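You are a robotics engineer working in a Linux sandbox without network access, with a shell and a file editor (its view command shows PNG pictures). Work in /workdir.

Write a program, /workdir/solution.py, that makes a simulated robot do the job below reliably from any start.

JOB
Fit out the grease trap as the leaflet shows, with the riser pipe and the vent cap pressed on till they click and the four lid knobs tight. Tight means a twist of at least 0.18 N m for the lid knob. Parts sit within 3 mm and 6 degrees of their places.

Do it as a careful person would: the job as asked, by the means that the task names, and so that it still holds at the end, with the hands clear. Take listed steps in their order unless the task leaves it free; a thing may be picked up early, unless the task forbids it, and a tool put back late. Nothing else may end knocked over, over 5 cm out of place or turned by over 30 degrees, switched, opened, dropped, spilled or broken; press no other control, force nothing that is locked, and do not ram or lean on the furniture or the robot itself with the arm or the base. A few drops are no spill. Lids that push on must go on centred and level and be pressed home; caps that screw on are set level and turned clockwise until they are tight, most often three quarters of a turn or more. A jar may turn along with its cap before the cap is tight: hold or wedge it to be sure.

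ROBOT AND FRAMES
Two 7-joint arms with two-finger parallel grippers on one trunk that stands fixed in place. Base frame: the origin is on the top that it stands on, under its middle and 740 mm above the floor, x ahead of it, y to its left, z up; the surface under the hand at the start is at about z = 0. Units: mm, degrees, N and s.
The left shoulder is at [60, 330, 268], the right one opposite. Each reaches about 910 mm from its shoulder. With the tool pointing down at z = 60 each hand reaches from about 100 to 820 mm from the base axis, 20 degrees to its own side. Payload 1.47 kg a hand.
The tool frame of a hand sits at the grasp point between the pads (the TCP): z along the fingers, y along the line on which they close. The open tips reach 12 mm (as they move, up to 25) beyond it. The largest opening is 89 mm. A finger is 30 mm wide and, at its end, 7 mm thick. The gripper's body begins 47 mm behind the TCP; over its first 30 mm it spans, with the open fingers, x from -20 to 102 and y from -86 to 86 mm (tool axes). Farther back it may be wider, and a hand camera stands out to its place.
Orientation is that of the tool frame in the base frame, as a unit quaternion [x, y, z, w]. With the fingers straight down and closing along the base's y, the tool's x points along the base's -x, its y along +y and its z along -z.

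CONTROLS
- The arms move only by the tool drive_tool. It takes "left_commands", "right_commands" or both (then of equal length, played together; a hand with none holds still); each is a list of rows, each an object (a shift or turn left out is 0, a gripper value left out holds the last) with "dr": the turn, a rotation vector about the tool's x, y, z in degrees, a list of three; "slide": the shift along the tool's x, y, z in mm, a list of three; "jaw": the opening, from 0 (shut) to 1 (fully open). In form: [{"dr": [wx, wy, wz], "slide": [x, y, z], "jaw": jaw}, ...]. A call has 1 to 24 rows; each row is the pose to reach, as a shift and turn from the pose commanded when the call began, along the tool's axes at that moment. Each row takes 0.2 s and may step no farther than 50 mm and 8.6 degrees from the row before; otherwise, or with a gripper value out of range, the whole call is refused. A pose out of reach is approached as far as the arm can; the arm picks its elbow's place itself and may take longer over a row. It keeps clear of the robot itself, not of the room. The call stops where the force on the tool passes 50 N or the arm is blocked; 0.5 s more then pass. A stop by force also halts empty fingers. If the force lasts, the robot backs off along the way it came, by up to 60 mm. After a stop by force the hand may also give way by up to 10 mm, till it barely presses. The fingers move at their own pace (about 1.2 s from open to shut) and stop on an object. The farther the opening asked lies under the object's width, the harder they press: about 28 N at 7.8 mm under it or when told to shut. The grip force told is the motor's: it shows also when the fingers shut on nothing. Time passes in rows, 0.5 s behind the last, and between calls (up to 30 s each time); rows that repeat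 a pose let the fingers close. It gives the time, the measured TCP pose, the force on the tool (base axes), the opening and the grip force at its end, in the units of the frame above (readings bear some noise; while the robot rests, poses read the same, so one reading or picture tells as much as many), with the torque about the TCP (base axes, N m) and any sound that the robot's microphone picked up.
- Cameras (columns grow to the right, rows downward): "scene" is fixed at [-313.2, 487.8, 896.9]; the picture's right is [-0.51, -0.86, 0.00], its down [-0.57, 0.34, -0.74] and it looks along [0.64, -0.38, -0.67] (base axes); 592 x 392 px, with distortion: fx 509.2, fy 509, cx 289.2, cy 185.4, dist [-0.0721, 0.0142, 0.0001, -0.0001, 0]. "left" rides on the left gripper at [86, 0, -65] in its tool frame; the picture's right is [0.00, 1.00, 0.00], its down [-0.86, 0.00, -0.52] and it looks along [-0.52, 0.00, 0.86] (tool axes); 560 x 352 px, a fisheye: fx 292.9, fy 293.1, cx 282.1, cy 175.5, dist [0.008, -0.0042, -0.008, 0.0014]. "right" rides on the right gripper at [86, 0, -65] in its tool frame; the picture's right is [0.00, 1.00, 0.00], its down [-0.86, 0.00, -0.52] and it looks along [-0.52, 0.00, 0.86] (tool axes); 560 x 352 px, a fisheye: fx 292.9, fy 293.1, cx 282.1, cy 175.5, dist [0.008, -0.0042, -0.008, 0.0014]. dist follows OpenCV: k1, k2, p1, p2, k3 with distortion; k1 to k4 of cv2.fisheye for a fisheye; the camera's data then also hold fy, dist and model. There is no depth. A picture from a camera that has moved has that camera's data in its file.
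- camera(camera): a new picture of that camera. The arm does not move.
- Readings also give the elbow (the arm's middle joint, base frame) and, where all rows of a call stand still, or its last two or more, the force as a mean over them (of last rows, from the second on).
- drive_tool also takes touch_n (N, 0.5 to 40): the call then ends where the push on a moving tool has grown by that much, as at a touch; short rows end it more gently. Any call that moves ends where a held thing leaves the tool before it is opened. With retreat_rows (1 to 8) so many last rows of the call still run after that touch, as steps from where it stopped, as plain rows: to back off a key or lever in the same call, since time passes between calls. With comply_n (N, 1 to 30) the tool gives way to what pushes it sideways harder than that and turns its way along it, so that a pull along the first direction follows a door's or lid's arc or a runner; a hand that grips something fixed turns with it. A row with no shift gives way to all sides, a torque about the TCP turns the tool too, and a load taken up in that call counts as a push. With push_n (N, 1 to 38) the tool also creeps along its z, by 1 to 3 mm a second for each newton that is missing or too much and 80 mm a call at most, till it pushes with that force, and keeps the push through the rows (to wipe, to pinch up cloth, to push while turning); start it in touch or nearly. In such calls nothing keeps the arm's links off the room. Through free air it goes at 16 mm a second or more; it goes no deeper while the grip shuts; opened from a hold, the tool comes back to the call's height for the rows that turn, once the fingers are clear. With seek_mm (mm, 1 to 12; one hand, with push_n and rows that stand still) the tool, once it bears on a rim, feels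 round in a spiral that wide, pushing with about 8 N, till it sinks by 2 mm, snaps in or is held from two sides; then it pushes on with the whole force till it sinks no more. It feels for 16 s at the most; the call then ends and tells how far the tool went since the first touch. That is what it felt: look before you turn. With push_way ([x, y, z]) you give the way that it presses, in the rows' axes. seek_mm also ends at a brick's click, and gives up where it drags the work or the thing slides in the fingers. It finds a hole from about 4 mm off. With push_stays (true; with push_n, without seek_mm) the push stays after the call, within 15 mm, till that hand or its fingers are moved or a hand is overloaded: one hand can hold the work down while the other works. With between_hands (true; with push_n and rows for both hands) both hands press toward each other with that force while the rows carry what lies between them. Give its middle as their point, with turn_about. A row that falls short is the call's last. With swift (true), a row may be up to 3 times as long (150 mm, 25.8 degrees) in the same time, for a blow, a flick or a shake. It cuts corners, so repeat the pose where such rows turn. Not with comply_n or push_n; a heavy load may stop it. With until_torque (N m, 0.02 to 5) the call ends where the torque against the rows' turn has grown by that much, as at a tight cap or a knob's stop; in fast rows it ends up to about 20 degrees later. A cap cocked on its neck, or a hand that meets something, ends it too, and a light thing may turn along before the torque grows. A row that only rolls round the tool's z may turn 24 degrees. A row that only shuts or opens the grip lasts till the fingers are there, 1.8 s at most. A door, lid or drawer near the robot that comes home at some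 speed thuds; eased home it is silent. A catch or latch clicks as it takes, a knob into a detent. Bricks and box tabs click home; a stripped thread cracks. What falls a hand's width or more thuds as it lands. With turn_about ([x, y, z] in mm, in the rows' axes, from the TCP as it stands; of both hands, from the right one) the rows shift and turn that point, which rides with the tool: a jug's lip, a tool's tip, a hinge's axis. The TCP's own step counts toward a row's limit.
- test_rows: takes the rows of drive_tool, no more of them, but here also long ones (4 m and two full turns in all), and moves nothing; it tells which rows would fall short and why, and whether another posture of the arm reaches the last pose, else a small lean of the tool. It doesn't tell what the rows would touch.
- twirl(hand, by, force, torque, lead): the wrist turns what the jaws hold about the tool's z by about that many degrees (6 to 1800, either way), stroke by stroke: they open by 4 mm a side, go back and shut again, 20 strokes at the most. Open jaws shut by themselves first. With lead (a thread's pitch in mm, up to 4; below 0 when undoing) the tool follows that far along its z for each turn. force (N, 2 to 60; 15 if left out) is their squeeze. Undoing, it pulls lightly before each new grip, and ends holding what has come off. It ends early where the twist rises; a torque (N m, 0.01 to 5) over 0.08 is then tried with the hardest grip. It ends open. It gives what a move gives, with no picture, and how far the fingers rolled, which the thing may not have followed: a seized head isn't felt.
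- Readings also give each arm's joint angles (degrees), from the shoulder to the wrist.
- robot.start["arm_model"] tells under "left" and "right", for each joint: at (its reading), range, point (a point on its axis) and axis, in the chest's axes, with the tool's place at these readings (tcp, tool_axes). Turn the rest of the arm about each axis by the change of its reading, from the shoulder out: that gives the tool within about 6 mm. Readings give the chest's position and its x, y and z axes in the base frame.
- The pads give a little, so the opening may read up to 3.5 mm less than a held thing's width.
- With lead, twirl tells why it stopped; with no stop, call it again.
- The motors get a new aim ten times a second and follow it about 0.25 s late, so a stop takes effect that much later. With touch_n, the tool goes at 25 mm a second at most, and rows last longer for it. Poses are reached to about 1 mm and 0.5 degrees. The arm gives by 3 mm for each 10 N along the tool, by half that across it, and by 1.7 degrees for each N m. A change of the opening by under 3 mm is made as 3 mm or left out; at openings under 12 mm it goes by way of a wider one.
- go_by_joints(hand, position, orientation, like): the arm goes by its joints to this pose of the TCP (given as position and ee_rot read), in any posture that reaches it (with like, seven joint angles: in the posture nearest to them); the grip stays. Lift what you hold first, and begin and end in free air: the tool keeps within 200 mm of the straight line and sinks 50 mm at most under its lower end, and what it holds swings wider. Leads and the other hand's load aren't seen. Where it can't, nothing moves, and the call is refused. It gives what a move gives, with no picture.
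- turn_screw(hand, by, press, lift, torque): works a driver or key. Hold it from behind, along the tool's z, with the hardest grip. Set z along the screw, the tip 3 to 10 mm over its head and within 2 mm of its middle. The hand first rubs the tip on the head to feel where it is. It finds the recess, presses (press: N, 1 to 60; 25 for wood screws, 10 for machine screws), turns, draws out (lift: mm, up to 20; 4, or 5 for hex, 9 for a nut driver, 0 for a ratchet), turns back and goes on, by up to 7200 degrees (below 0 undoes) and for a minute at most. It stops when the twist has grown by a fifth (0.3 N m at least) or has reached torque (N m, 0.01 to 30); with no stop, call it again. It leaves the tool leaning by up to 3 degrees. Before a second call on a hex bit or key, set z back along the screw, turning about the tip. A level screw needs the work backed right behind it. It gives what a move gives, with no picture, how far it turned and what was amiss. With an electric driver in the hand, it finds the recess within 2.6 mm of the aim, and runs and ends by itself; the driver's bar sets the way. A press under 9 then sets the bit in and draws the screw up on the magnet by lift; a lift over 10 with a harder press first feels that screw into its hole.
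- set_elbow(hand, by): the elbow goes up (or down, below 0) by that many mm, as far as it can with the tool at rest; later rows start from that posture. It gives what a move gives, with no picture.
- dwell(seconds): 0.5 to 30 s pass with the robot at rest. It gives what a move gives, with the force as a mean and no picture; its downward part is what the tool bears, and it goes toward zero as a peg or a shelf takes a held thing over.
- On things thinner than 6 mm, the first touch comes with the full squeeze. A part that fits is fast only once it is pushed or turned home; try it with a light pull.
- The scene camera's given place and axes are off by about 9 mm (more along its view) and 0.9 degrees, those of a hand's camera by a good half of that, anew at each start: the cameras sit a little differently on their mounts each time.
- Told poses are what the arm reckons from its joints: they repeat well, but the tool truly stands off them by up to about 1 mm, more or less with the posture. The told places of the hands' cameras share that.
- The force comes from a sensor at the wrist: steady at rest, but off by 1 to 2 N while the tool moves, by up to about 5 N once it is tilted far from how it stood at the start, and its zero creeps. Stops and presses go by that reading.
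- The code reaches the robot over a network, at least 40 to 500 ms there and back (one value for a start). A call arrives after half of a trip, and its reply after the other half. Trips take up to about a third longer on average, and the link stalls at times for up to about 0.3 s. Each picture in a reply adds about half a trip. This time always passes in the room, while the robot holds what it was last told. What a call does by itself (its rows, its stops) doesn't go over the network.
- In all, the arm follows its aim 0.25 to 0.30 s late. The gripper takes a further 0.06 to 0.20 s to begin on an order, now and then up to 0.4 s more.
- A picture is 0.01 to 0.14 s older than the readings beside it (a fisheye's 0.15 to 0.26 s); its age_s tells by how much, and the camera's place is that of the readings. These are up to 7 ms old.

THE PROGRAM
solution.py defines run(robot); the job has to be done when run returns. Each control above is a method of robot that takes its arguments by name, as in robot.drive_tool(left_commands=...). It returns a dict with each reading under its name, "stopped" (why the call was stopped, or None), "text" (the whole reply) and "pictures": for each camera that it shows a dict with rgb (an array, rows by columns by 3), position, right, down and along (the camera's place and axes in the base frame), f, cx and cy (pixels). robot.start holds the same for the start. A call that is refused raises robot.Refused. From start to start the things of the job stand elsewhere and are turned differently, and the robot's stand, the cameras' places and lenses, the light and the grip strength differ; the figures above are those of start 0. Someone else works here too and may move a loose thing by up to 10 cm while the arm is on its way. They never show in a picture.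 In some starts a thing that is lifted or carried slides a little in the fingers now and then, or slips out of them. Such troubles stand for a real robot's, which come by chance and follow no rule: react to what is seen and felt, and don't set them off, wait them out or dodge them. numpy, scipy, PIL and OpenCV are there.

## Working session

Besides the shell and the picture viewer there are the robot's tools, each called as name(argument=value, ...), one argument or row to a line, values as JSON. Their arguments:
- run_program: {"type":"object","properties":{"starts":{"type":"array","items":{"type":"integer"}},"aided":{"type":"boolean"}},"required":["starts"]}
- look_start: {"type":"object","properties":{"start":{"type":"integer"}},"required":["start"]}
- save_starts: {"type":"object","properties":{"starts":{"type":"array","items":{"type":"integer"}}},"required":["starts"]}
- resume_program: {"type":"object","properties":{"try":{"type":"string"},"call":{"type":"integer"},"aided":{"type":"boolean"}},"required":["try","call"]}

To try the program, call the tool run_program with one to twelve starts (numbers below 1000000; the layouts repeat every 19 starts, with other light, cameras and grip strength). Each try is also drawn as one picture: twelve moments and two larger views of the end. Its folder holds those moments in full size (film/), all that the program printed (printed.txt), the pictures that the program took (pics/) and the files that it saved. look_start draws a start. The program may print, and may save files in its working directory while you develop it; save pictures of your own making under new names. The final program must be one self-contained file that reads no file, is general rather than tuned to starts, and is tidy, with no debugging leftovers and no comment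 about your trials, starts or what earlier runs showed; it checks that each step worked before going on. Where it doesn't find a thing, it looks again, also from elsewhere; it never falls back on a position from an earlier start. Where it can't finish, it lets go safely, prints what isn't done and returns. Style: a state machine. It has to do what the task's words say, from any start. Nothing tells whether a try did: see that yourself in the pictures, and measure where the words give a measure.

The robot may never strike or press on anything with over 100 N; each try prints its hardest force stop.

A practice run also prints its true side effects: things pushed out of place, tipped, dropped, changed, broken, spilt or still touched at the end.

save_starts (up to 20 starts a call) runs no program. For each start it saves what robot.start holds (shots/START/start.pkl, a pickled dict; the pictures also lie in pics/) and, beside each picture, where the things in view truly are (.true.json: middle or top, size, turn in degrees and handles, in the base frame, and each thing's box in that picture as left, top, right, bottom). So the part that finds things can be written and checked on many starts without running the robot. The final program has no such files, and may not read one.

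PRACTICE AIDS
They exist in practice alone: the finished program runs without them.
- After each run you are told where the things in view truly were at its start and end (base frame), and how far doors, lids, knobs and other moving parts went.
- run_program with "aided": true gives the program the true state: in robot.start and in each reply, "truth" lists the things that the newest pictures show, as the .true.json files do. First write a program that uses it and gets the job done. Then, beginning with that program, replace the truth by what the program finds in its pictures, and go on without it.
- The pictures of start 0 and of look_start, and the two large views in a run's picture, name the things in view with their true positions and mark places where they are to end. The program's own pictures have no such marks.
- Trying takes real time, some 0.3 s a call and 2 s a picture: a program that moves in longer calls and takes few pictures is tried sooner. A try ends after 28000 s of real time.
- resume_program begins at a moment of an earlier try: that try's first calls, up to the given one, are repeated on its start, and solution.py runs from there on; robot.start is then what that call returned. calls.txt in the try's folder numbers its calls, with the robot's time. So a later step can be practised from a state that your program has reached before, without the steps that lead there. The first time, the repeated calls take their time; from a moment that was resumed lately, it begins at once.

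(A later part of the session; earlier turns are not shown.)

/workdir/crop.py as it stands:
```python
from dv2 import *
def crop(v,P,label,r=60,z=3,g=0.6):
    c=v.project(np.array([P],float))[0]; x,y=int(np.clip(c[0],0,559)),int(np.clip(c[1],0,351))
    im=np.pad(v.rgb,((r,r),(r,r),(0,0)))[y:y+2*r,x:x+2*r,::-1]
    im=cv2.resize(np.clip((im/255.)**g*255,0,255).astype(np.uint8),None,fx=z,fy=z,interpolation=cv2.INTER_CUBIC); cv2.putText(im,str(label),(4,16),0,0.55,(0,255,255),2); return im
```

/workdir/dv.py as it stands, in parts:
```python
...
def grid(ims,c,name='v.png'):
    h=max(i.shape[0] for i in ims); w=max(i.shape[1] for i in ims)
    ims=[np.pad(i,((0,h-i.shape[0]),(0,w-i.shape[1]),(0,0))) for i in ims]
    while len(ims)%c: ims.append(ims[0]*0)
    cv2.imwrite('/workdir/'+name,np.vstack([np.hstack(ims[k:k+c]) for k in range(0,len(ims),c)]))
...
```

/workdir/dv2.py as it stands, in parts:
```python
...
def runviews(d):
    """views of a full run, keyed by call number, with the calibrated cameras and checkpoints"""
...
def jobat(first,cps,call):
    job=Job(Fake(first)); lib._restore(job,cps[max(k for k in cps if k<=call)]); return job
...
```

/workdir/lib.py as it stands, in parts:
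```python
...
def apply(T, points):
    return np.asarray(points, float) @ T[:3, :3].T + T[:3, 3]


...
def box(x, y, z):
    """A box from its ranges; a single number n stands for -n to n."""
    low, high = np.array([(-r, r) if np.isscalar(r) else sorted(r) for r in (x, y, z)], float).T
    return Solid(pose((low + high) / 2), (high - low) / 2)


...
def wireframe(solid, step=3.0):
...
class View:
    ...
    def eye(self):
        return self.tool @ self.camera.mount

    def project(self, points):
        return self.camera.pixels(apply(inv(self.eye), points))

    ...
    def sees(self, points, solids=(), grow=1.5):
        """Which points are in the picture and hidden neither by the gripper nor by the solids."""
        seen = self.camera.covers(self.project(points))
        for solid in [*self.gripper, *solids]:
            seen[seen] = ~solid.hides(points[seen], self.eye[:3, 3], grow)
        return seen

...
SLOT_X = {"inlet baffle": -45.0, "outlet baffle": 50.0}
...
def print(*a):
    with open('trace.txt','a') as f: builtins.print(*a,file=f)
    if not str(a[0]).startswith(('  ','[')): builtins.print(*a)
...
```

```bash
cd /workdir; cat src/f_parts.py
```

```text
# ---------------------------------------------------------------------------
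# The parts of the grease trap
# ---------------------------------------------------------------------------

FLOOR, RIM = 11.3, 118.0                    # heights in the tank, whose x runs from inlet to outlet
STUDS = [(100, 85), (-100, -85), (100, -85), (-100, 85)]
STUD_TOP = 134.0
STUB_X, STUB_TOP = 90.0, 68.5
SLOT_X = {"inlet baffle": -45.0, "outlet baffle": 50.0}
BASKET_X = -86.0
LID_THICKNESS = 3.0
VENT_X, VENT_TOP = 90.0, 17.5
HANDLE = box(44, 5.5, (29.5, 39))           # on the lid
RAILS = [box((x - 7, x + 7), (s * 66, s * 72), (FLOOR, 110)) for x in SLOT_X.values() for s in (-1, 1)]


def frame_of(outer, inner, z):
    """Four boxes that make a rectangular frame."""
    return ([box(outer[0], (s * inner[1], s * outer[1]), z) for s in (-1, 1)]
            + [box((s * inner[0], s * outer[0]), outer[1], z) for s in (-1, 1)])


def tank_model():
    studs = [cylinder(2.7, (RIM, STUD_TOP), x, y) for x, y in STUDS]
    solids = (frame_of((135, 96), (122, 72), (RIM - 3, RIM)) + frame_of((125, 75), (122, 72), (0, RIM)) + studs
              + [box(124, 74, (0, FLOOR - 1.2)), cylinder(14, (50, STUB_TOP), STUB_X), cylinder(18, (FLOOR, 54), STUB_X),
                 rod((-155, 0, 85), (-124, 0, 85), 20), rod((124, 0, 36), (155, 0, 36), 20)])
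    edges = [rectangle(135, 95.8, RIM), rectangle(121.9, 71.9, RIM), ring(11.7, STUB_TOP, STUB_X)]
    bands = [(apply(shift(x, 0, z) @ turn(y=90), ring(21, 0)[:, :3]), colour)
             for x, z, colour in ((-146, 85, "red"), (146, 36, "blue"))]
    return Model("tank", solids, np.vstack(edges), studs, bands)


def lid_model():
    solids = [box(135, 96, (0, LID_THICKNESS)), HANDLE, cylinder(11, (0, VENT_TOP - 1), VENT_X)]
    solids += [cylinder(4, (0, 30), x) for x in (-38, 38)]
    edges = [rectangle(134.7, 95.8, LID_THICKNESS), wireframe(HANDLE), ring(8.1, VENT_TOP, VENT_X, count=24)]
    edges += [ring(3.5, LID_THICKNESS, x, y, 12) for x, y in STUDS]
    return Model("lid", solids, np.vstack(edges), marks=[(ring(3.5, VENT_TOP, VENT_X, count=12)[:, :3], "dark")])


def closed_tank_model():
    tank, lid = tank_model(), lid_model()
    on_rim = shift(z=RIM)
    edges = placed(on_rim, lid.edges[:-12 * len(STUDS)])
    tips = [ring(2.7, STUD_TOP, x, y, 10) for x, y in STUDS]
    return Model("closed tank", tank.solids + moved(lid.solids, on_rim), np.vstack([edges, *tips]), tank.barrels, tank.marks)


def baffle_model(name, height):
    grip, plate = box(5.7, 27.2, (height - 16, height)), box(1.5, 70.7, (0, height - 16))
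    corners = [line((-0.8, y, z), (0.8, y, z), 0.2) for y in (-70.7, 70.7) for z in (0, height - 16)]
    ends = [line((-4, y, z), (4, y, z), 1) for y in (-27.2, 27.2) for z in (height - 16, height)]
    return Model(name, [grip, plate], np.vstack([wireframe(grip, 2.5), wireframe(plate, 5), *corners, *ends]), painted=1)


def basket_model():
    bar = box(5.8, 62.7, (89, 101))
    solids = frame_of((33, 63), (30, 60), (0, 70)) + [box(33, 63, (0, 3)), bar]
    solids += [box(5.8, (s * 60, s * 63), (70, 95)) for s in (-1, 1)]
    edges = [wireframe(box(33, 63, (0, 70)), 4), rectangle(29.8, 59.8, 70), rectangle(5.7, 62.5, 101, 3)]
    return Model("basket", solids, np.vstack(edges))


def riser_model():
    barrels = [cylinder(18.7, (16, 52)), cylinder(19.7, (0, 16))]
    edges = [ring(18.7, 52), ring(15, 52), ring(19.7, 0), ring(15.5, 0)]
    return Model("riser", barrels, np.vstack(edges), barrels)


def knob_model():
    barrels = [cylinder(14.3, (8.5, 20)), cylinder(7.2, (0, 8.5))]
    edges = [ring(14.3, 20), ring(14.3, 8.5), ring(7.2, 0, count=16), ring(5.3, 20, count=24)]
    return Model("knob", barrels, np.vstack(edges), barrels)


def cap_model():
    barrel = cylinder(14.9, (0, 16))
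    return Model("cap", [barrel, cylinder(7, (16, 18.5))], np.vstack([ring(14.9, 16), ring(14.9, 0), ring(11.5, 0)]), [barrel])


def leaflet_model():
    """The leaflet's stand; its origin is the middle of the front foot, and it leans back along x."""
    lean = turn(y=28)
    solids = [box((0, 3), 210, (0, 300)).moved(lean), box((20, 193), 210, (0, 35)), box((70, 193), 210, (0, 130)),
              box((110, 170), 210, (0, 205))]
    edges = [line((0, -210, 0.5), (0, 210, 0.5), 6)] + [line((0, y, 0), (0, y, 300), 6) for y in (-210, 210)]
    return Model("leaflet", solids, placed(lean, np.vstack(edges)))


MODELS = {model.name: model for model in (
    tank_model(), closed_tank_model(), lid_model(), baffle_model("inlet baffle", 102),
    baffle_model("outlet baffle", 98), basket_model(), riser_model(), knob_model(), cap_model(), leaflet_model())}


ROUND_PARTS = ("riser", "knob", "cap")
ROUND = 24                                  # how many turns stand for a round part's symmetry
SLIGHT = (0, -15, 15, -30, 30)
HALFWAY = (-45, -60, 45, 60)
STEEP = (-75, -90, 75, 90)
REVERSED = (180, -165, 165, -150, 150)
ACROSS = (-75, -90, -105, -120, 75, 90, 105, 120)


@dataclass(eq=False)
class Grip:
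    """A way to hold a part: the tool's pose in the part's frame."""
    tool: np.ndarray
    width: float
    lean: float
    cost: float
    room: float = FULL_OPENING      # how far the fingers can open there without meeting the part

    def openings(self, margin):
        """The opening on the way to the part, and the one that holds it."""
        return min(self.width + margin, self.room), self.width


def grips(height, bite, width, leans, yaws=(0,), corner=0.0, aside=(0,), cost=0.0):
    """Grips about the point at that height on the part's axis, with the finger tips bite mm beyond it.

    A leaning hand holds up to corner mm nearer to its fingers' lower edge, to keep that off the ground."""
    found = []
    for lean, yaw, x in itertools.product(leans, yaws, aside):
        offset = shift(x=x - corner * np.sin(np.radians(lean)), z=bite - tip_depth(width))
        found.append(Grip(tool_pose((0, 0, height), yaw, lean) @ offset, width, lean, cost + abs(lean) / 10 + abs(x) / 4))
    return found


def bar_grips(height, width, yaws):
    """Grips on a handle: a deep one holds best, a shallow one needs less room."""
    return grips(height, 20, width, SLIGHT[:1], yaws) + grips(height, 8, width, SLIGHT, yaws, cost=1.5)


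def end_grips(height, reach):
    """Grips on a handle's faces from beyond one of its ends, for a part that stands on its narrow side."""
    return [replace(grip, tool=shift(y=-reach * np.sign(grip.lean)) @ grip.tool)
            for grip in grips(height, 8, 12, HALFWAY + STEEP, (90,), cost=8)]


def baffle_grips(height):
    """Grips on the handle's faces and, for a baffle that has fallen over, on its ends or its edges."""
    found = (bar_grips(height, 12, (90,)) + end_grips(height, 17) + grips(height, 5, 54, SLIGHT, cost=14)
             + side_grips(height, 16, -1.2, (0, -24, 24)))
    for leans, bite, corner, cost in (((-45, -52), 2.2, -16.5, 4), ((-60,), 3, -15, 4), ((45,), 2.2, -17.5, 8), ((60,), 3, -15, 8),
                                      ((-90, 90), 3.5, 9.5, 0), ((-120, 120), 3, 15, 0), ((-135, 135), 2.2, 17.5, 0),
                                      ((-110, 110), 3, 16.5, 3), ((-105, 105), 3, 13, 4), ((-82,), 3, -12, 6)):
        found += grips(height, bite, 54, leans, corner=corner, cost=cost)
    return found


def side_grips(height, width, bite, aside=(0,), room=FULL_OPENING, roll=0.0):
    """Grips that close along the axis of a part that lies, about the point at that height on it."""
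    return [Grip(shift(z=height) @ turn(z=roll) @ turn(y=90) @ turn(z=yaw) @ shift(x=x, z=bite - tip_depth(width)),
                 width, 90, 10 + abs(x) / 5, room) for yaw, x in itertools.product((90, -90), aside)]


@dataclass
class Part:
    """How a part is held and where it goes."""
    seats: list                     # its poses in the tank's frame
    entry: float                    # how high above its seat it first meets the trap
    slack: float                    # how high above its seat it may come to rest before it is fastened
    symmetry: int                   # how many turns about its z count as the same
    grips: list
    rests: list                     # groups of attitudes in which it can be set down, the most useful first
    leans: tuple = (-90, 90)        # the range of the grips that may take it to its seat
    releases: tuple = (0,)          # how high above its seat it may be let go, to slide home in its guides


STANDING = [np.eye(4)]
UPRIGHT = turned(np.eye(4), 4, 180)

PARTS = {
    "riser": Part([shift(STUB_X, 0, 54)], STUB_TOP - 54, 12.5, ROUND,
                  grips(40, 20, 37, SLIGHT[:1]) + grips(40, 10, 37, SLIGHT, cost=1.5)
                  + grips(35, 7, 37, HALFWAY) + grips(35, 10, 37, STEEP)
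                  + grips(42, 5, 37, ACROSS, cost=2) + grips(14, 5, 39, ACROSS, cost=2) + grips(10, 8, 39, REVERSED)
                  + grips(54, 5, 37, ACROSS + (-60, 60), cost=5) + grips(-2, 5, 39, ACROSS + (-135, 135), cost=5)
                  + side_grips(26, 52, 8, (0, -10, 10)),
                  [STANDING, turned(on_side(52, 19.7), 4), [upside_down(52)]], (-15, 15)),
    "inlet baffle": Part([shift(SLOT_X["inlet baffle"], 0, FLOOR)], RIM - FLOOR, 2.5, 2, baffle_grips(94),
                         [turned(on_side(102, 4, 87.2), 8)], (-60, 30), (0, 15, 30)),
    "outlet baffle": Part([shift(SLOT_X["outlet baffle"], 0, FLOOR)], RIM - FLOOR, 2.5, 2, baffle_grips(90),
                          [turned(on_side(98, 4, 87.1), 8)], (-60, 30), (0, 15, 30)),
    "basket": Part([shift(BASKET_X, 0, FLOOR)], RIM - FLOOR, 2.5, 2,
                   bar_grips(97, 12, (90,)) + end_grips(93, 52) + side_grips(96.5, 12, 6, (0, -30, 30), room=19)
                   + side_grips(35, 70, -21, (0, -30, 30)), [UPRIGHT, turned(on_side(101, 33), 8)], (-30, 30)),
    "lid": Part([shift(z=RIM)], STUD_TOP - RIM, 2.5, 1, bar_grips(34, 11, (0, 180)), [UPRIGHT]),
    "knob": Part([shift(x, y, RIM + LID_THICKNESS) for x, y in STUDS], STUD_TOP - RIM - LID_THICKNESS, 7.0, ROUND,
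                 grips(14, 9, 27, SLIGHT[:1]) + grips(14, 5, 27, SLIGHT[1:] + HALFWAY + STEEP, corner=5)
                 + grips(14, 4, 27, SLIGHT[:3], aside=(-7, 7))
                 + grips(14, 3, 27, (30, 38, -52, -60, 60) + ACROSS, cost=2) + grips(14, 3, 27, (180,))
                 + grips(14, 2.2, 27, (128,), corner=-16) + side_grips(10, 20, 5, (0, -8, 8))
                 + side_grips(10, 20, 2, (-1, 1), roll=4.5),
                 [STANDING, turned(on_side(20, 14.3), 4), turned(on_side(20, 22), 4), [upside_down(20)]]),
    "cap": Part([shift(VENT_X, 0, RIM + 6)], VENT_TOP - 6, 5.0, ROUND,
                grips(10, 6, 30, SLIGHT[:1]) + grips(10, 4, 30, SLIGHT[1:] + HALFWAY + STEEP, corner=5)
                + grips(9, 3, 30, ACROSS + (180,), cost=2)
                + grips(6.5, 4, 30, REVERSED[1:] + (128,), corner=-8) + side_grips(9.25, 18.5, 5, (0, -8, 8)),
                [STANDING, turned(on_side(18.5, 14.9), 4), turned(on_side(18.5, 19), 4), [upside_down(18.5)]]),
}
```

```bash
cd /workdir; cat src/j_plan.py
```

```text
# ---------------------------------------------------------------------------
# Planning: grips, vantage points and routes that keep clear
# ---------------------------------------------------------------------------

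CRUISE = (185.0, 160.0, 142.0)      # heights at which the hand's or its load's lowest point travels
LINK_RADIUS = 56.0
LEAST_GAP, ROUTE_GAP = 2.5, 22.0
MOST_STRAIN = 6.5
PICK_MARGINS, PLACE_MARGINS = (19, 9), (11, 7)      # how much wider than a part the fingers open, the best choice first
# The room that the robot keeps free around its own stand.
KEPT_FREE = [cylinder(radius, z, x, y) for y in (-330, 330) for radius, z, x in (
    (64, (30, 230), 60), (62, (90, 165), 68), (67, (33, 95), 76), (59, (24, 33), 76), (53, (15, 24), 76))]
KEPT_FREE += [cylinder(63, (0, 100)), box((-115, 90), 45, (65, 125))]


@lru_cache(maxsize=None)
def gripper_skin(opening, step):
    return skin(fingers(opening) + PALM, step)


def hand_skin(opening, step, load=None):
    """Points on the gripper and on its load, a pair of a model and its pose in the tool's frame."""
    points = gripper_skin(round(opening), step)
    return points if load is None else np.vstack([points, apply(load[1], load[0].skin)])


def lowest(tool, points):
    return (points @ tool[2, :3]).min() + tool[2, 3]


def from_stand(point):
    return np.hypot(point[0] - 60, abs(point[1]) - 330)


def is_cramped(tool):
    return from_stand(tool[:3, 3]) < 130


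def backed(tool):
    """Where the fingers come straight down to; askew or by a stand, they go on from there along their length."""
    return tool @ shift(z=-28 * (abs(tool[2, 1]) > 0.07 or is_cramped(tool)))


def forearm(joint_points):
    """Points along the arm from the elbow to the flange."""
    elbow, wrist, flange = (joint_points[..., k, :] for k in (3, 4, 6))
    return np.concatenate([np.linspace(elbow, wrist, 7), np.linspace(wrist, flange, 4)])


@dataclass
class Reach:
    """A tool pose near the work, with the pose straight above it at which the hand arrives."""
    tool: np.ndarray
    above: np.ndarray
    posture: np.ndarray
    opening: float
    cost: float


@dataclass
class Transfer:
    thing: Thing
    hand: "Hand"
    grip: Grip
    pick: Reach
    place: Reach
    seat: np.ndarray = None         # None where the part is only set down, to be taken anew
    release: float = 0.0

    @property
    def goal(self):
        return self.place.tool @ inv(self.grip.tool)

    @property
    def cost(self):
        return self.grip.cost + self.pick.cost + self.place.cost + 0.5 * self.hand.parked


class Planner:
    def __init__(self, scene, hands):
        self.scene, self.hands = scene, hands
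        self.refused = []           # pairs of a hand and a pose that it would not go to
        self.strokes = []           # pairs of a part's place and the way in which it was dragged from there

    def obstacles(self, hand, without=(), idle_parked=True):
        other, = (other for other in self.hands if other is not hand)
        q = REST if idle_parked else other.joints
        tool, points, _ = (values[0] for values in other.arm.forward(q))
        links = [rod(points[a], points[b], LINK_RADIUS + 12) for a, b in ((0, 3), (3, 4))]
        links += [rod(points[4], apply(tool, (0, 0, 25)), 110), cylinder(LINK_RADIUS + 12, (170, 420), *points[0, :2])]
        return self.scene.obstacles(without) + KEPT_FREE + links

    def was_refused(self, hand, T):
        near = [other for who, other in self.refused if who is hand and np.linalg.norm(T[:3, 3] - other[:3, 3]) < 50]
        return len(near) > 2 or any(np.linalg.norm(rotvec(inv(T) @ other)) < 35 for other in near)

    def posture(self, hand, q, poses, obstacles):
        """The posture in which the arm ends when it goes from q through the poses, and the strain on the way."""
        path = [q]
        for T in poses:
            (q,), (reached,) = hand.arm.solve(T, q)
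            if not reached or not hand.arm.allowed(q):
                return None, np.inf
            path.append(q)
        links = forearm(hand.arm.forward(np.array(path))[1])
        if min(clearance(links, obstacles, 99), links[..., 2].min()) < LINK_RADIUS + 8:
            return None, np.inf
        return q, max(hand.arm.strain(step) for step in path)

    def gap(self, tool, openings, obstacles):
        """The gripper's least distance from the obstacles on its way straight down to tool."""
        points = apply(tool, np.vstack([hand_skin(opening, 8) for opening in openings]))
        is_tip = (points - tool[:3, 3]) @ tool[:3, 2] > -20
        tips, body = (min(part[:, 2].min(), clearance(part, self.scene.boards, 30)) for part in (points[is_tip], points[~is_tip]))
        gap = min(clearance(points, obstacles, 20), 3 * tips - 1.5, body - 4)
        if gap > 0:
            coarse = apply(tool, hand_skin(openings[0], 16))
            back = (backed(tool) - tool)[:3, 3]
            ways = [back + z * UP for z in (0, 25, 55, 95, 140)]
            if back.any() and not is_cramped(tool):
                ways += [z * UP for z in (25, 55, 95, 140)]
            gap = clearance(np.array([coarse + way for way in ways]), obstacles, gap)
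        return gap

    def best_reach(self, hand, tools, openings, obstacles, load=None):
        """The easiest of the tool poses to come straight down to, or None.

        openings lists the choices, the best first, as pairs of the opening on the way and the one that holds."""
        options = []
        for tool in tools:
            wrist = apply(tool, (0, 0, -246)) - hand.arm.shoulder
            if np.linalg.norm(wrist) > 730:
                continue
            for rank, choice in enumerate(openings):
                gap = self.gap(tool, choice, obstacles)
                if gap > LEAST_GAP:
                    twisted = abs(wrap(bearing(tool) - heading(wrist)))
                    crowded = ramp(from_stand(apply(tool, NOMINAL_MOUNT[:3, 3])), 220, 140)
                    options.append((2 * rank + 14 / gap + 8 * abs(tool[2, 1]) + 3 * crowded, twisted / 200, tool, choice))
                    break
        found = []
        for cost, twisted, tool, choice in sorted(options, key=lambda option: option[0] + option[1]):
            if len(found) > 5 or any(reach.cost < cost + twisted + 0.3 for reach in found):
                break
            foot = backed(tool) if is_cramped(tool) else tool
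            bottom = lowest(foot, hand_skin(choice[1], 16, load))
            heights = [raised(foot, max(cruise - bottom, 45)) for cruise in CRUISE]
            for low in hand.arm.postures(tool)[:3]:
                for level, above in enumerate(heights):
                    posture, strain = self.posture(hand, low, [above], obstacles)
                    if strain < MOST_STRAIN and not self.was_refused(hand, above):
                        found.append(Reach(tool, above, posture, choice[0], cost + twisted + strain + level))
                        break
        return min(found, key=lambda reach: reach.cost, default=None)

    def hold(self, hand, thing, grip, poses, margins):
        """The best reach that holds the thing by grip at one of the poses, or None."""
        return self.best_reach(hand, holding(thing, grip, poses), [grip.openings(margin) for margin in margins],
                               self.obstacles(hand, [thing]), (thing.model, inv(grip.tool)))

    def transfer(self, thing, start, goals, known, leans=(-180, 180)):
        """The easiest way for one hand to bring the thing from start to one of the goals, or None.

        known keeps the reaches that have been worked out in the scene as it is."""
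        def hold(hand, grip, poses, margins):
            key = hand, grip, margins, np.array(poses).tobytes()
            if key not in known:
                known[key] = self.hold(hand, thing, grip, poses, margins)
            return known[key]

        best = None
        for grip in sorted(thing.part.grips, key=lambda grip: grip.cost):
            if best and best.cost < grip.cost + 2.5:
                break
            from_above = any(abs(wrap(tilt(goal) + sign * grip.lean)) <= 95 for goal in goals for sign in (-1, 1))
            if not from_above or not leans[0] <= grip.lean <= leans[1]:
                continue
            for hand in self.hands:
                ends = [([start], PICK_MARGINS), (goals, PLACE_MARGINS)]
                if all(hold(hand, grip, *end) for end in (ends if start is thing.pose else ends[::-1])):
                    option = Transfer(thing, hand, grip, *(hold(hand, grip, *end) for end in ends))
                    best = option if best is None or option.cost < best.cost else best
        return best

    def to_seat(self, thing, plan_for):
        """The first transfer that plan_for gives for the thing's free seats, with the seat noted, or None."""
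        tank, seats = self.scene.tank.pose, self.scene.free_seats(thing)
        for release in thing.part.releases:
            plan = plan_for([tank @ raised(seat, thing.part.slack / 2 + release) for seat in seats])
            if plan:
                seat = min(seats, key=lambda seat: np.linalg.norm((tank @ seat - plan.goal)[:3, 3]))
                return replace(plan, seat=seat, release=release)
        return None

    def onward(self, plan, to_seat):
        """The plan made anew for the load as it now sits in the fingers: to a seat, a free spot, or back."""
        hand, thing = plan.hand, plan.thing
        grip = replace(plan.grip, tool=inv(hand.load_pose))

        def plan_for(goals):
            place = self.hold(hand, thing, grip, goals, PLACE_MARGINS)
            return place and Transfer(thing, hand, grip, plan.pick, place)

        return (to_seat and self.to_seat(thing, plan_for)
                or plan_for([pose(spot) @ rest for spot in self.scene.free_spots(thing, 6) for rest in thing.part.rests[0]])
                or plan_for([plan.pick.tool @ inv(plan.grip.tool)]))

    def direct(self, thing, start, known):
        return self.to_seat(thing, lambda seats: self.transfer(thing, start, seats, known, thing.part.leans))

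    def aside(self, thing, known, away_from=None):
        """A transfer to a free spot from which the thing can go on, or None."""
        rests = thing.part.rests
        spots = [pose(spot) for spot in self.scene.free_spots(thing)
                 if away_from is None or np.linalg.norm(spot - away_from.centre) > thing.model.radius + 200]
        for rank, attitudes in enumerate(rests):
            better = [T for group in rests[:rank] for T in group] if tilt(attitudes[0]) > 135 else rests[0][:min(rank, 1)]
            plans = []
            for spot, attitude in itertools.product(spots, attitudes):
                goal = spot @ attitude
                plan = self.transfer(thing, thing.pose, [goal], known)
                if plan and (away_from or self.direct(thing, goal, known)
                             or any(self.transfer(thing, goal, [spot @ T], known) for T in better)):
                    plans.append(plan)
                if len(plans) == 3:
                    break
            if plans:
                return min(plans, key=lambda plan: plan.cost + np.linalg.norm(plan.goal[:3, 3] - thing.centre) / 80)
        return None

    def next_transfer(self, thing):
        known = {}
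        return self.direct(thing, thing.pose, known) or self.aside(thing, known)

    def in_the_way(self, thing, plan_for):
        """A loose part that has to go before plan_for finds a plan for the thing, or None."""
        poses = {other: other.pose for other in sorted(self.scene.neighbours(thing), key=lambda other: other.name in SLOT_X)}
        try:
            for other in poses:
                other.pose = None
                if plan_for(thing):
                    return other
            return None
        finally:
            for other, T in poses.items():
                other.pose = T

    def way_out(self, hand):
        """The least shift that brings the load and the fingers out from under whatever overhangs them."""
        if is_cramped(hand.aim):
            return (backed(hand.aim) - hand.aim)[:3, 3]
        load, solids = apply(hand.aim @ hand.load_pose, hand.load.model.skin), self.scene.solids([hand.load])
        points = apply(hand.aim, hand.skin(12)) + 10 * UP
        for way in np.vstack([np.zeros(3)] + [ring(radius, 0, count=16)[:, :3] for radius in (20, 40, 70)]):
            if not any(solid.hides(load + way + 30 * UP, load[0] + 1e5 * UP, 3 if way.any() else -1.5).any() for solid in solids):
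                if not way.any() or clearance(np.array([points + way / 2, points + way]), solids) > 0:
                    return way
        return np.zeros(3)

    def slides(self, thing):
        """Shifts that would bring a fallen thing more into the open, the best first: pairs of a slid and a rolled share."""
        solids = self.scene.obstacles([thing, *self.scene.named("knob"), *self.scene.named("cap")])
        body, handle = apply(thing.pose, thing.model.skin), apply(thing.pose, thing.model.paint)
        least = min(clearance(body, solids + self.scene.boards), 0) - 1
        tried = [way for place, way in self.strokes if np.linalg.norm(place - thing.centre) < 5]

        def worth(way):
            above = np.array([handle + way + z * UP for z in (20, 60, 100)])
            gaps = [clearance(above, [solid], 150) for solid in solids + KEPT_FREE] + [self.scene.inland(handle + way).min()]
            grippable = any(self.gap(tool, grip.openings(PICK_MARGINS[-1]), solids) > LEAST_GAP + 0.7
                            for grip in thing.part.grips for tool in holding(thing, grip, [pose(way) @ thing.pose]))
            return grippable - np.sum(np.exp(-np.array(gaps) / 30))

        def is_open(way):
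            stays_up = thing.centre[2] < RIM or box(120, 82, 999).moved(self.scene.tank.pose).distance(thing.centre + way) < 0
            return (stays_up and all(angle_between(way, other) > 40 for other in tried)
                    and clearance(np.array([body + way / 2, body + way]), solids + self.scene.boards) > least)

        if is_rolling(thing):
            along, across = unit(thing.pose[:3, 2] * (1, 1, 0)), unit(np.cross(UP, thing.pose[:3, 2]))
            moves = [(slid * along, rolled * across) for slid in (0, -20, 20, -45, 45) for rolled in (0, -12, 12)][1:]
        else:
            moves = [(slid, np.zeros(3)) for length in (45, 22, 9) for slid in ring(length, 0, count=16)[:, :3]]
        moves = [(worth(slid + rolled), slid, rolled) for slid, rolled in moves if is_open(slid + rolled)]
        present = worth(np.zeros(3))
        return [move[1:] for move in sorted(moves, key=lambda move: -move[0]) if move[0] > present + 0.06]

    def nudge(self, thing):
        """A hand, a reach that sets its shut fingers on the thing, and a stroke that draws it into the open; or None."""
        middle, sides = thing.model.middle, (0,) if thing.part.symmetry == ROUND else (0, -40, 40)
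        points = apply(thing.pose, [middle + (0, y, z * middle[2]) for z in (0, -0.6, 0.6) for y in sides])
        points[:, 2] = apply(thing.pose, thing.model.skin)[:, 2].max() + 1
        stances = (((0, -25, 25), (0,)), ((0, -25, 25), (-25, 25)), ((-45, -60, 45), (0, -30, 30)))
        for (leans, rolls), (slid, rolled) in itertools.product(stances, self.slides(thing)[:6]):
            stroke = slid + 2 * rolled      # a part rolls half as far as the fingers go
            tools = [tool_pose(point - rolled / 2, yaw, lean) @ turn(x=roll)
                     @ shift(-13 * np.sign(lean), -6 * np.sign(roll), -tip_depth(0))
                     for point, yaw, lean, roll in itertools.product(points, range(0, 360, 30), leans, rolls)]
            solids = self.scene.obstacles([thing])
            tools = [tool for tool in tools if all(self.gap(T, (0,), solids) > LEAST_GAP for T in (tool, pose(stroke) @ tool))]
            for hand in self.hands:
                obstacles = self.obstacles(hand, [thing])
                reach = self.best_reach(hand, tools, [(0, 0)], obstacles + moved(obstacles, pose(-stroke)))
                if reach:
                    return hand, reach, stroke
        return None

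    def from_above(self, thing, point, openings):
        """A hand and a reach that bring the finger tips straight down on a point of a seated thing."""
        tip = apply(thing.pose, point) + tip_depth(openings[1]) * UP
        tools = [tool_pose(tip, bearing(self.scene.tank.pose) + yaw) for yaw in range(0, 360, 15)]
        options = [(hand, self.best_reach(hand, tools, [openings], self.obstacles(hand, [thing]))) for hand in self.hands]
        return min((option for option in options if option[1]), default=(None, None),
                   key=lambda option: option[1].cost + 1.5 * option[0].parked)

    def vantages(self, thing, hands, count, farther=0.0):
        """One of the hands, and poses for it with their postures, that show the thing well from several sides."""
        others, choices = self.scene.solids([thing]), []
        for hand in hands:
            points, obstacles = hand.skin(16), self.obstacles(hand)
            options = []
            for yaw, pitch in itertools.product(range(0, 360, 30), (0, 18, -18)):
                tool = tool_pose((0, 0, 0), yaw, pitch)
                eye = tool @ hand.camera.mount
                way = eye[:3, :3] @ unit((0, -0.12, 1))
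                needed = (CRUISE[-1] + 8 - lowest(tool, points) + eye[2, 3] - thing.centre[2]) / -way[2]
                tool[:3, 3] = thing.centre - way * (max(needed, 130 + 1.1 * thing.model.radius) + farther) - eye[:3, 3]
                if np.linalg.norm(apply(tool, (0, 0, -246)) - hand.arm.shoulder) < 720 and not self.was_refused(hand, tool):
                    view = View(hand.camera, None, tool, hand.opening)
                    worth = view_worth(thing.model, thing.pose, view, others)
                    options.append((worth * (1 if pitch == 0 else 0.8), tool, view.eye[:3, 3]))
            chosen = []
            for worth, tool, eye in sorted(options, key=lambda option: -option[0]):
                if worth == 0 or len(chosen) == count:
                    break
                if all(angle_between(eye - thing.centre, other[3] - thing.centre) > 33 for other in chosen):
                    if clearance(apply(tool, points), obstacles, 30) > 25:
                        chosen += [(worth, tool, q, eye) for q in hand.arm.postures(tool)[:1]
                                   if self.posture(hand, q, [], obstacles)[1] < 2.5]
            choices.append((sum(option[0] for option in chosen) * (0.8 if hand.parked else 1), hand, chosen))
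        _, hand, chosen = max(choices, key=lambda choice: choice[0])
        return hand, [option[1:3] for option in chosen]

    def has_room(self, hand, way):
        """Whether the hand and its load can go straight along way."""
        points, obstacles = apply(hand.aim, hand.skin(16)), self.obstacles(hand, [hand.load], idle_parked=False)
        swept = points + np.linspace(0, 1, 9)[:, None, None] * way
        return clearance(swept, obstacles) > np.clip(clearance(points, obstacles) - 4, 5, ROUTE_GAP)

    def routes(self, hand, goal):
        """Lists of postures that lead to the posture goal with the arm, the hand and its load clear."""
        obstacles = self.obstacles(hand, [hand.load], idle_parked=False)
        points, start = hand.skin(24), hand.joints

        def room(postures, solids):
            tools, joints, _ = hand.arm.forward(postures)
            least = clearance(forearm(joints), solids, LINK_RADIUS + 30) - LINK_RADIUS
            for tool in tools:
                least = clearance(apply(tool, points), solids, least)
            return least

        def level(postures):
            return min(lowest(tool, points) for tool in hand.arm.forward(postures)[0])

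        def is_free(postures):
            return bool(level(postures) > floor and room(postures, far) > ROUTE_GAP and room(postures, near) > tight)

        def is_clear(a, b):
            path = np.linspace(a, b, int(np.abs(b - a).max() / 3) + 2)
            return is_free(path[::5]) and is_free(path)

        # Only what the two ends already lie close to may be passed more closely.
        near, far = [], []
        for solid in obstacles:
            (near if room([start, goal], [solid]) < ROUTE_GAP + 4 else far).append(solid)
        tight = min(ROUTE_GAP, room([start, goal], near) - 4)
        floor = min(CRUISE[-1] - 8, level([start, goal]) - 4)
        if is_clear(start, goal):
            yield [goal]
        vias = hand.arm.waypoints(start, goal)
        height = hand.arm.forward(vias)[0][:, 2, 3] * bool(hand.load)
        onward, outward = [], []
        for via in vias[np.argsort(np.abs(vias - start).sum(axis=1) + np.abs(vias - goal).sum(axis=1) + height)]:
            if is_free([via]):
                reached, leads_on = is_clear(start, via), is_clear(via, goal)
                if reached and leads_on:
                    yield [via, goal]
                outward += [via] * reached
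                onward += [via] * leads_on
        back = [hand.trail[:count] for count in range(1, len(hand.trail) + 1)]
        beginnings = [[via] for via in outward[:20]] + [way for way in back if all(map(is_clear, [start, *way], way))]
        for beginning, via in itertools.product(beginnings, onward[:20]):
            if is_clear(beginning[-1], via):
                yield [*beginning, via, goal]


def is_rolling(thing):
    return thing.part.symmetry == ROUND and abs(thing.pose[2, 2]) < 0.3


def holding(thing, grip, poses):
    """The tool poses from above that hold the thing by grip at one of the poses."""
    count = thing.part.symmetry
    tools = [levelled(thing, T) @ turn(z=360 * k / count) @ grip.tool for T in poses for k in range(count)]
    return [tool for tool in tools if tool[2, 2] <= 0.1 and (abs(tool[2, 1]) < 0.3 or count != ROUND)]


def levelled(thing, T):
    """A round thing's pose, rolled about its axis so that its y is level."""
    if thing.part.symmetry != ROUND or abs(T[2, 2]) > 0.999:
        return T
    y = unit(np.cross(UP, T[:3, 2]))
    return pose(T[:3, 3], np.column_stack([np.cross(y, T[:3, 2]), y, T[:3, 2]]))
```

```bash
cd /workdir; sed -n '/DROPPED knob/,/GAVE UP/p' runs/051_start214/trace.txt | grep -v "refit\|way \|RECOVER" | sed 's/\[(.*)\] at/[..] at/' | cut -c1-200 | head -70; echo; sed -n '/DROPPED inlet/,/DONE outlet/p' runs/051_start217/trace.txt | grep -v "way \|RECOVER\|refit [^t]" | sed 's/\[(.*)\] at/[..] at/' | cut -c1-200 | head -90
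```

```text
DROPPED knob share 0.92 [ 360. -180.  224.]
Setback in INSERT: dropped on purpose
[445 t944 cpu152] LOCATE knob
   455 inspect knob [..] at [370.5 -86.3 134.5] t90.0
   519 inspect knob [..] at [ 202.8 -117.5  134.9] t30.2
   528 inspect knob [..] at [ 641.9 -953.3   13.5] t90.0
   537 inspect knob [..] at [ 688.1 -414.6   13.5] t90.0
   543 inspect knob [..] at [ 582.3 -961.3   13.5] t90.0
   606 inspect knob [..] at [ 305.9 -890.5   13.5] t90.0
   618 inspect knob [..] at [ 338.3 -282.   142.4] t13.9
   625 inspect knob [..] at [ 338.2 -282.   142.4] t13.9
   634 inspect knob [..] at [ 341.1 -282.7  142.4] t13.9
   647 inspect knob [..] at [ 264.8 -347.    15.9] t72.4
   654 inspect knob [..] at [ 265.1 -343.7   15.9] t72.4
   663 inspect knob [..] at [ 265.8 -346.8   15.9] t72.4
   673 inspect knob [..] at [ 275.7 -181.2  134.5] t90.0
Setback in LOCATE: the knob is nowhere to be seen
[673 t1372 cpu215] LOCATE knob
   733 inspect knob [..] at [ 686.1 -427.4   13.5] t90.0
   739 inspect knob [..] at [ 685.1 -424.3   13.5] t90.0
   748 inspect knob [..] at [ 681.5 -432.3   13.5] t90.0
   758 inspect knob [..] at [ 299.6 -261.1  134.5] t90.0
   767 inspect knob [..] at [ 602.  -956.8   13.5] t90.0
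   773 inspect knob [..] at [ 581.2 -961.3   13.5] t90.0
   836 inspect knob [..] at [ 305.5 -890.4   13.5] t90.0
   846 inspect knob [..] at [ 371.8 -127.9  134.5] t90.0
   859 inspect knob [..] at [ 316.2 -261.7  145.9] t16.3
   866 inspect knob [..] at [ 313.9 -260.   145.9] t16.3
   875 inspect knob [..] at [ 313.1 -261.4  145.9] t16.3
   887 inspect knob [..] at [276.3 -70.8 131. ] t0.0
Setback in LOCATE: the knob is nowhere to be seen
[887 t1776 cpu272] LOCATE knob
   948 inspect knob [..] at [ 299.8 -348.2   20.4] t67.4
   954 inspect knob [..] at [ 686.4 -460.2   18. ] t90.3
   960 inspect knob [..] at [ 687.6 -470.3   18. ] t90.3
   969 inspect knob [..] at [ 682.4 -459.8   18. ] t90.3
   978 inspect knob [..] at [ 371.7 -297.3  134.5] t90.0
   985 inspect knob [..] at [ 580.9 -960.9   13.5] t90.0
   1048 inspect knob [..] at [ 301.5 -891.9   11.8] t55.0
   1060 inspect knob [..] at [ 330.6 -274.7  144. ] t17.2
   1068 inspect knob [..] at [ 186.4 -161.1   10. ] t180.0
   1080 inspect knob [..] at [ 206.8 -112.3   16.6] t29.1
   1094 inspect knob [..] at [ 275.3 -181.5  134.5] t90.0
   1100 inspect knob [..] at [ 206.9 -318.    13.5] t90.0
   1103 inspect knob [..] at [ 247.  -349.4   11.8] t55.0
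   1111 inspect knob [..] at [ 256.4 -350.3   11.8] t55.0
[1111 t2180 cpu324] PLAN knob
[1111 t2180 cpu328] DRAG knob
   1111 drag right (array([ 247.05, -369.09,   53.18]), 60, array([ -0., -45.,   0.])) 
[1116 t2200 cpu328] LOCATE knob
   1123 inspect knob [..] at [ 207.1 -315.1   13.5] t90.0
   1126 inspect knob [..] at [ 247.4 -349.3   11.8] t55.0
   1133 inspect knob [..] at [ 315.  -350.6   18.6] t57.1
[1133 t2228 cpu334] PLAN knob
Setback in PLAN: no hand can take the knob as it lies
[1133 t2228 cpu340] LOCATE knob
   1142 inspect knob [..] at [ 317.1 -351.8   21.9] t66.9
   1201 inspect knob [..] at [ 686.7 -426.8   13.5] t90.0
   1207 inspect knob [..] at [ 688.6 -446.2   27.6] t89.9
   1216 inspect knob [..] at [ 686.8 -424.1   13.5] t90.0
   1222 inspect knob [..] at [319.8 -79.7 134.5] t90.0
   1231 inspect knob [..] at [ 691.  -731.    13.5] t90.0
   1237 inspect knob [..] at [ 567.4 -958.1   13.5] t90.0
   1243 inspect knob [..] at [ 567.6 -960.3   13.5] t90.0
   1249 inspect knob [..] at [ 493.7 -949.7   13.5] t90.0
   1312 inspect knob [..] at [ 297.7 -896.    13.5] t90.0
   1318 inspect knob [..] at [ 436.  -955.8   11.8] t55.0
   1324 inspect knob [..] at [ 301.5 -893.1   11.8] t55.0
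[1324 t2584 cpu381] PLAN knob
   plan knob right lean -60 w 27 cost 15.3 (4.4 4.9) op 46 38 seat+0 [ 370. -110.  125.] tilt 0

DROPPED inlet baffle share 0.68 [ 354. -100.  294.]
Setback in INSERT: dropped on purpose
[182 t425 cpu82] LOCATE inlet baffle
   194 inspect inlet baffle [..] at [ 461.3 -155.     4. ] t87.2
   200 inspect inlet baffle [..] at [ 466.4 -145.3   26.2] t106.9
[200 t463 cpu93] PLAN inlet baffle
[200 t463 cpu95] DRAG inlet baffle
   200 drag left (array([ 466.44, -145.25,   82.78]), 0, array([ 41.57, -17.22,   0.  ])) 
   206 dragged left (array([ 494.7, -167.1,   32.8]), array([-24. ,   8.5,   6.9]), '') 
[209 t496 cpu95] LOCATE inlet baffle
   223 inspect inlet baffle [..] at [ 482.7 -143.1    4. ] t87.2
   229 inspect inlet baffle [..] at [ 481.9 -142.9    4. ] t87.2
[229 t541 cpu103] PLAN inlet baffle
[229 t541 cpu105] DRAG inlet baffle
   229 drag left (array([ 464.65, -180.22,   40.92]), 25, array([  8.42, -20.33,   0.  ])) 
[237 t569 cpu105] LOCATE inlet baffle
   250 inspect inlet baffle [..] at [ 482.2 -142.8    4. ] t87.2
   256 inspect inlet baffle [..] at [ 482.2 -143.     4. ] t87.2
[256 t612 cpu113] PLAN inlet baffle
[256 t612 cpu115] DRAG inlet baffle
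   256 drag left (array([ 466.19, -179.61,   37.72]), 0, array([9., 0., 0.])) 
[264 t640 cpu115] LOCATE inlet baffle
   277 inspect inlet baffle [..] at [ 482.4 -143.     4. ] t87.2
   283 inspect inlet baffle [..] at [ 482.3 -142.8    4. ] t87.2
[283 t682 cpu123] PLAN inlet baffle
[283 t682 cpu124] DRAG inlet baffle
   283 drag left (array([ 464.98, -180.18,   40.92]), 25, array([6.36, 6.36, 0.  ])) 
[291 t709 cpu125] LOCATE inlet baffle
   304 inspect inlet baffle [..] at [ 482.6 -142.9    4. ] t87.2
   310 inspect inlet baffle [..] at [ 482.3 -142.9    4. ] t87.2
[310 t752 cpu133] PLAN inlet baffle
Setback in PLAN: no hand can take the inlet baffle as it lies
[310 t752 cpu135] LOCATE inlet baffle
   319 inspect inlet baffle [..] at [ 482.3 -142.9    4. ] t87.2
   325 inspect inlet baffle [..] at [ 482.5 -142.9    4. ] t87.2
[325 t790 cpu144] PLAN inlet baffle
Setback in PLAN: no hand can take the inlet baffle as it lies
[325 t790 cpu146] LOCATE inlet baffle
   334 inspect inlet baffle [..] at [ 482.4 -142.9    4. ] t87.2
   340 inspect inlet baffle [..] at [ 481.9 -142.8    4. ] t87.2
[340 t829 cpu155] PLAN inlet baffle
Setback in PLAN: no hand can take the inlet baffle as it lies
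[340 t829 cpu158] LOCATE inlet baffle
   349 inspect inlet baffle [..] at [ 482.4 -142.7    4. ] t87.2
   355 inspect inlet baffle [..] at [ 482.3 -142.8    4. ] t87.2
[355 t868 cpu167] PLAN inlet baffle
Setback in PLAN: no hand can take the inlet baffle as it lies
[355 t868 cpu169] LOCATE inlet baffle
   364 inspect inlet baffle [..] at [ 482.6 -142.9    4. ] t87.2
   370 inspect inlet baffle [..] at [ 481.8 -143.     4. ] t87.2
[370 t906 cpu178] PLAN inlet baffle
Setback in PLAN: no hand can take the inlet baffle as it lies
[370 t906 cpu180] LOCATE inlet baffle
   379 inspect inlet baffle [..] at [ 482.4 -142.9    4. ] t87.2
   385 inspect inlet baffle [..] at [ 482.  -142.7    4. ] t87.2
[385 t945 cpu189] PLAN inlet baffle
Setback in PLAN: no hand can take the inlet baffle as it lies
[385 t945 cpu192] FINISH inlet baffle
GAVE UP inlet baffle []
[385 t945 cpu192] CHOOSE inlet baffle
DONE inlet baffle [] setbacks 11 plans 11
[385 t945 cpu192] LOCATE outlet baffle
   391 inspect outlet baffle [..] at [406.5 197.1  57. ] t0.0
[391 t962 cpu194] PLAN outlet baffle
   plan outlet baffle left lean 0 w 12 cost 11.5 (1.6 7.9) op 31 19 seat+0 [ 336. -209.   13.] tilt 0
[391 t962 cpu194] PICK outlet baffle
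   403 gripped left 11.8 
[405 t999 cpu194] INSERT outlet baffle
   408 load outlet baffle [..] at [ 337.1 -207.1  234. ] t0.2
   408 refit tank (0.4, 1.0, 12.9) at [ 335.2 -155.5   67. ] t0.0
   412 load outlet baffle [..] at [ 332.6 -205.5  178.8] t0.2
   412 refit tank (0.4, 1.0, 0.5) at [ 335.1 -155.5   67. ] t0.0
   414 inserted left ((106.0), array([ 0.3,  0.2, -0.2])) 
   416 load outlet baffle [..] at [ 332.4 -205.4  166.3] t0.1
   416 refit tank (0.4, 1.0, 0.4) at [ 335.2 -155.4   67. ] t0.0
   419 inserted left ((105.8), array([-0.3,  0.2,  0. ])) 
   420 sought left ((98.7), array([ 0.3,  0. , -0.3])) 
   421 eased left ((94.9), array([4.2, 0.3, 8.3])) 
   422 eased left ((93.5), array([ 2.9, -0.3,  8.3])) 
   423 eased left ((90.4), array([ 3.7, -0.2,  8.4])) 
Setback in INSERT: the outlet baffle did not go in
   plan outlet baffle left lean 0 w 12 cost 8.6 (1.6 5.6) op 31 23 seat+0 [ 332. -205.   13.] tilt 0
[425 t1043 cpu195] INSERT outlet baffle
   428 load outlet baffle [..] at [ 339.6 -206.5  230.5] t9.4
   428 refit tank (0.39, 1.0, 3.1) at [ 337.8 -156.5   67. ] t0.0
   432 load outlet baffle [..] at [ 333.6 -206.6  184.4] t0.3
   432 refit tank (0.43, 1.0, 6.3) at [ 343.6 -157.5   67. ] t0.0
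   434 inserted left ((102.8), array([ 1. , -0.1, -0.1])) 
   436 load outlet baffle [..] at [ 341.2 -207.5  163.4] t0.1
   436 refit tank (0.76, 1.0, 4.7) at [ 347.9 -157.7   67. ] t0.0
```

```bash
cd /workdir; python3 - <<'E'
from crop import *
V,cps,R,first=runviews('runs/051_start214')
job=jobat(first,cps,60); racks=[t.pose for t in job.scene.things if t.name in SLOT_X]
print([r[:3,3] for r in racks])
c=(racks[0][:3,3]+racks[1][:3,3])/2
ks=sorted((k for k in V if k>300 and V[k].sees(np.array([c+(0,0,10),c+(60,0,10),c-(60,0,-10)])).all()),key=lambda k:np.linalg.norm(V[k].eye[:3,3]-c))
ims=[]
for k in ks[:12:2]:
    v=V[k]; cc=v.project(c[None])[0]; x,y=int(cc[0]),int(cc[1]); r=90; z=3
    im=crop(v,c,k,r,z,0.8)
    for T in racks:
        for s in (-1,1):
            b=box(6,(s*40,s*52) if s>0 else (s*52,s*40),(0,20))
            P=v.project(apply(T,wireframe(b,1.5)[:,:3]))
            for p in P: cv2.circle(im,(int((p[0]-x+r+0.5)*z),int((p[1]-y+r+0.5)*z)),0,(0,0,255),-1)
    ims.append(im)
grid(ims,3)
E
```

```text
[array([346.28, 194.78,   8.  ]), array([356.62, 146.88,   8.  ])]
```

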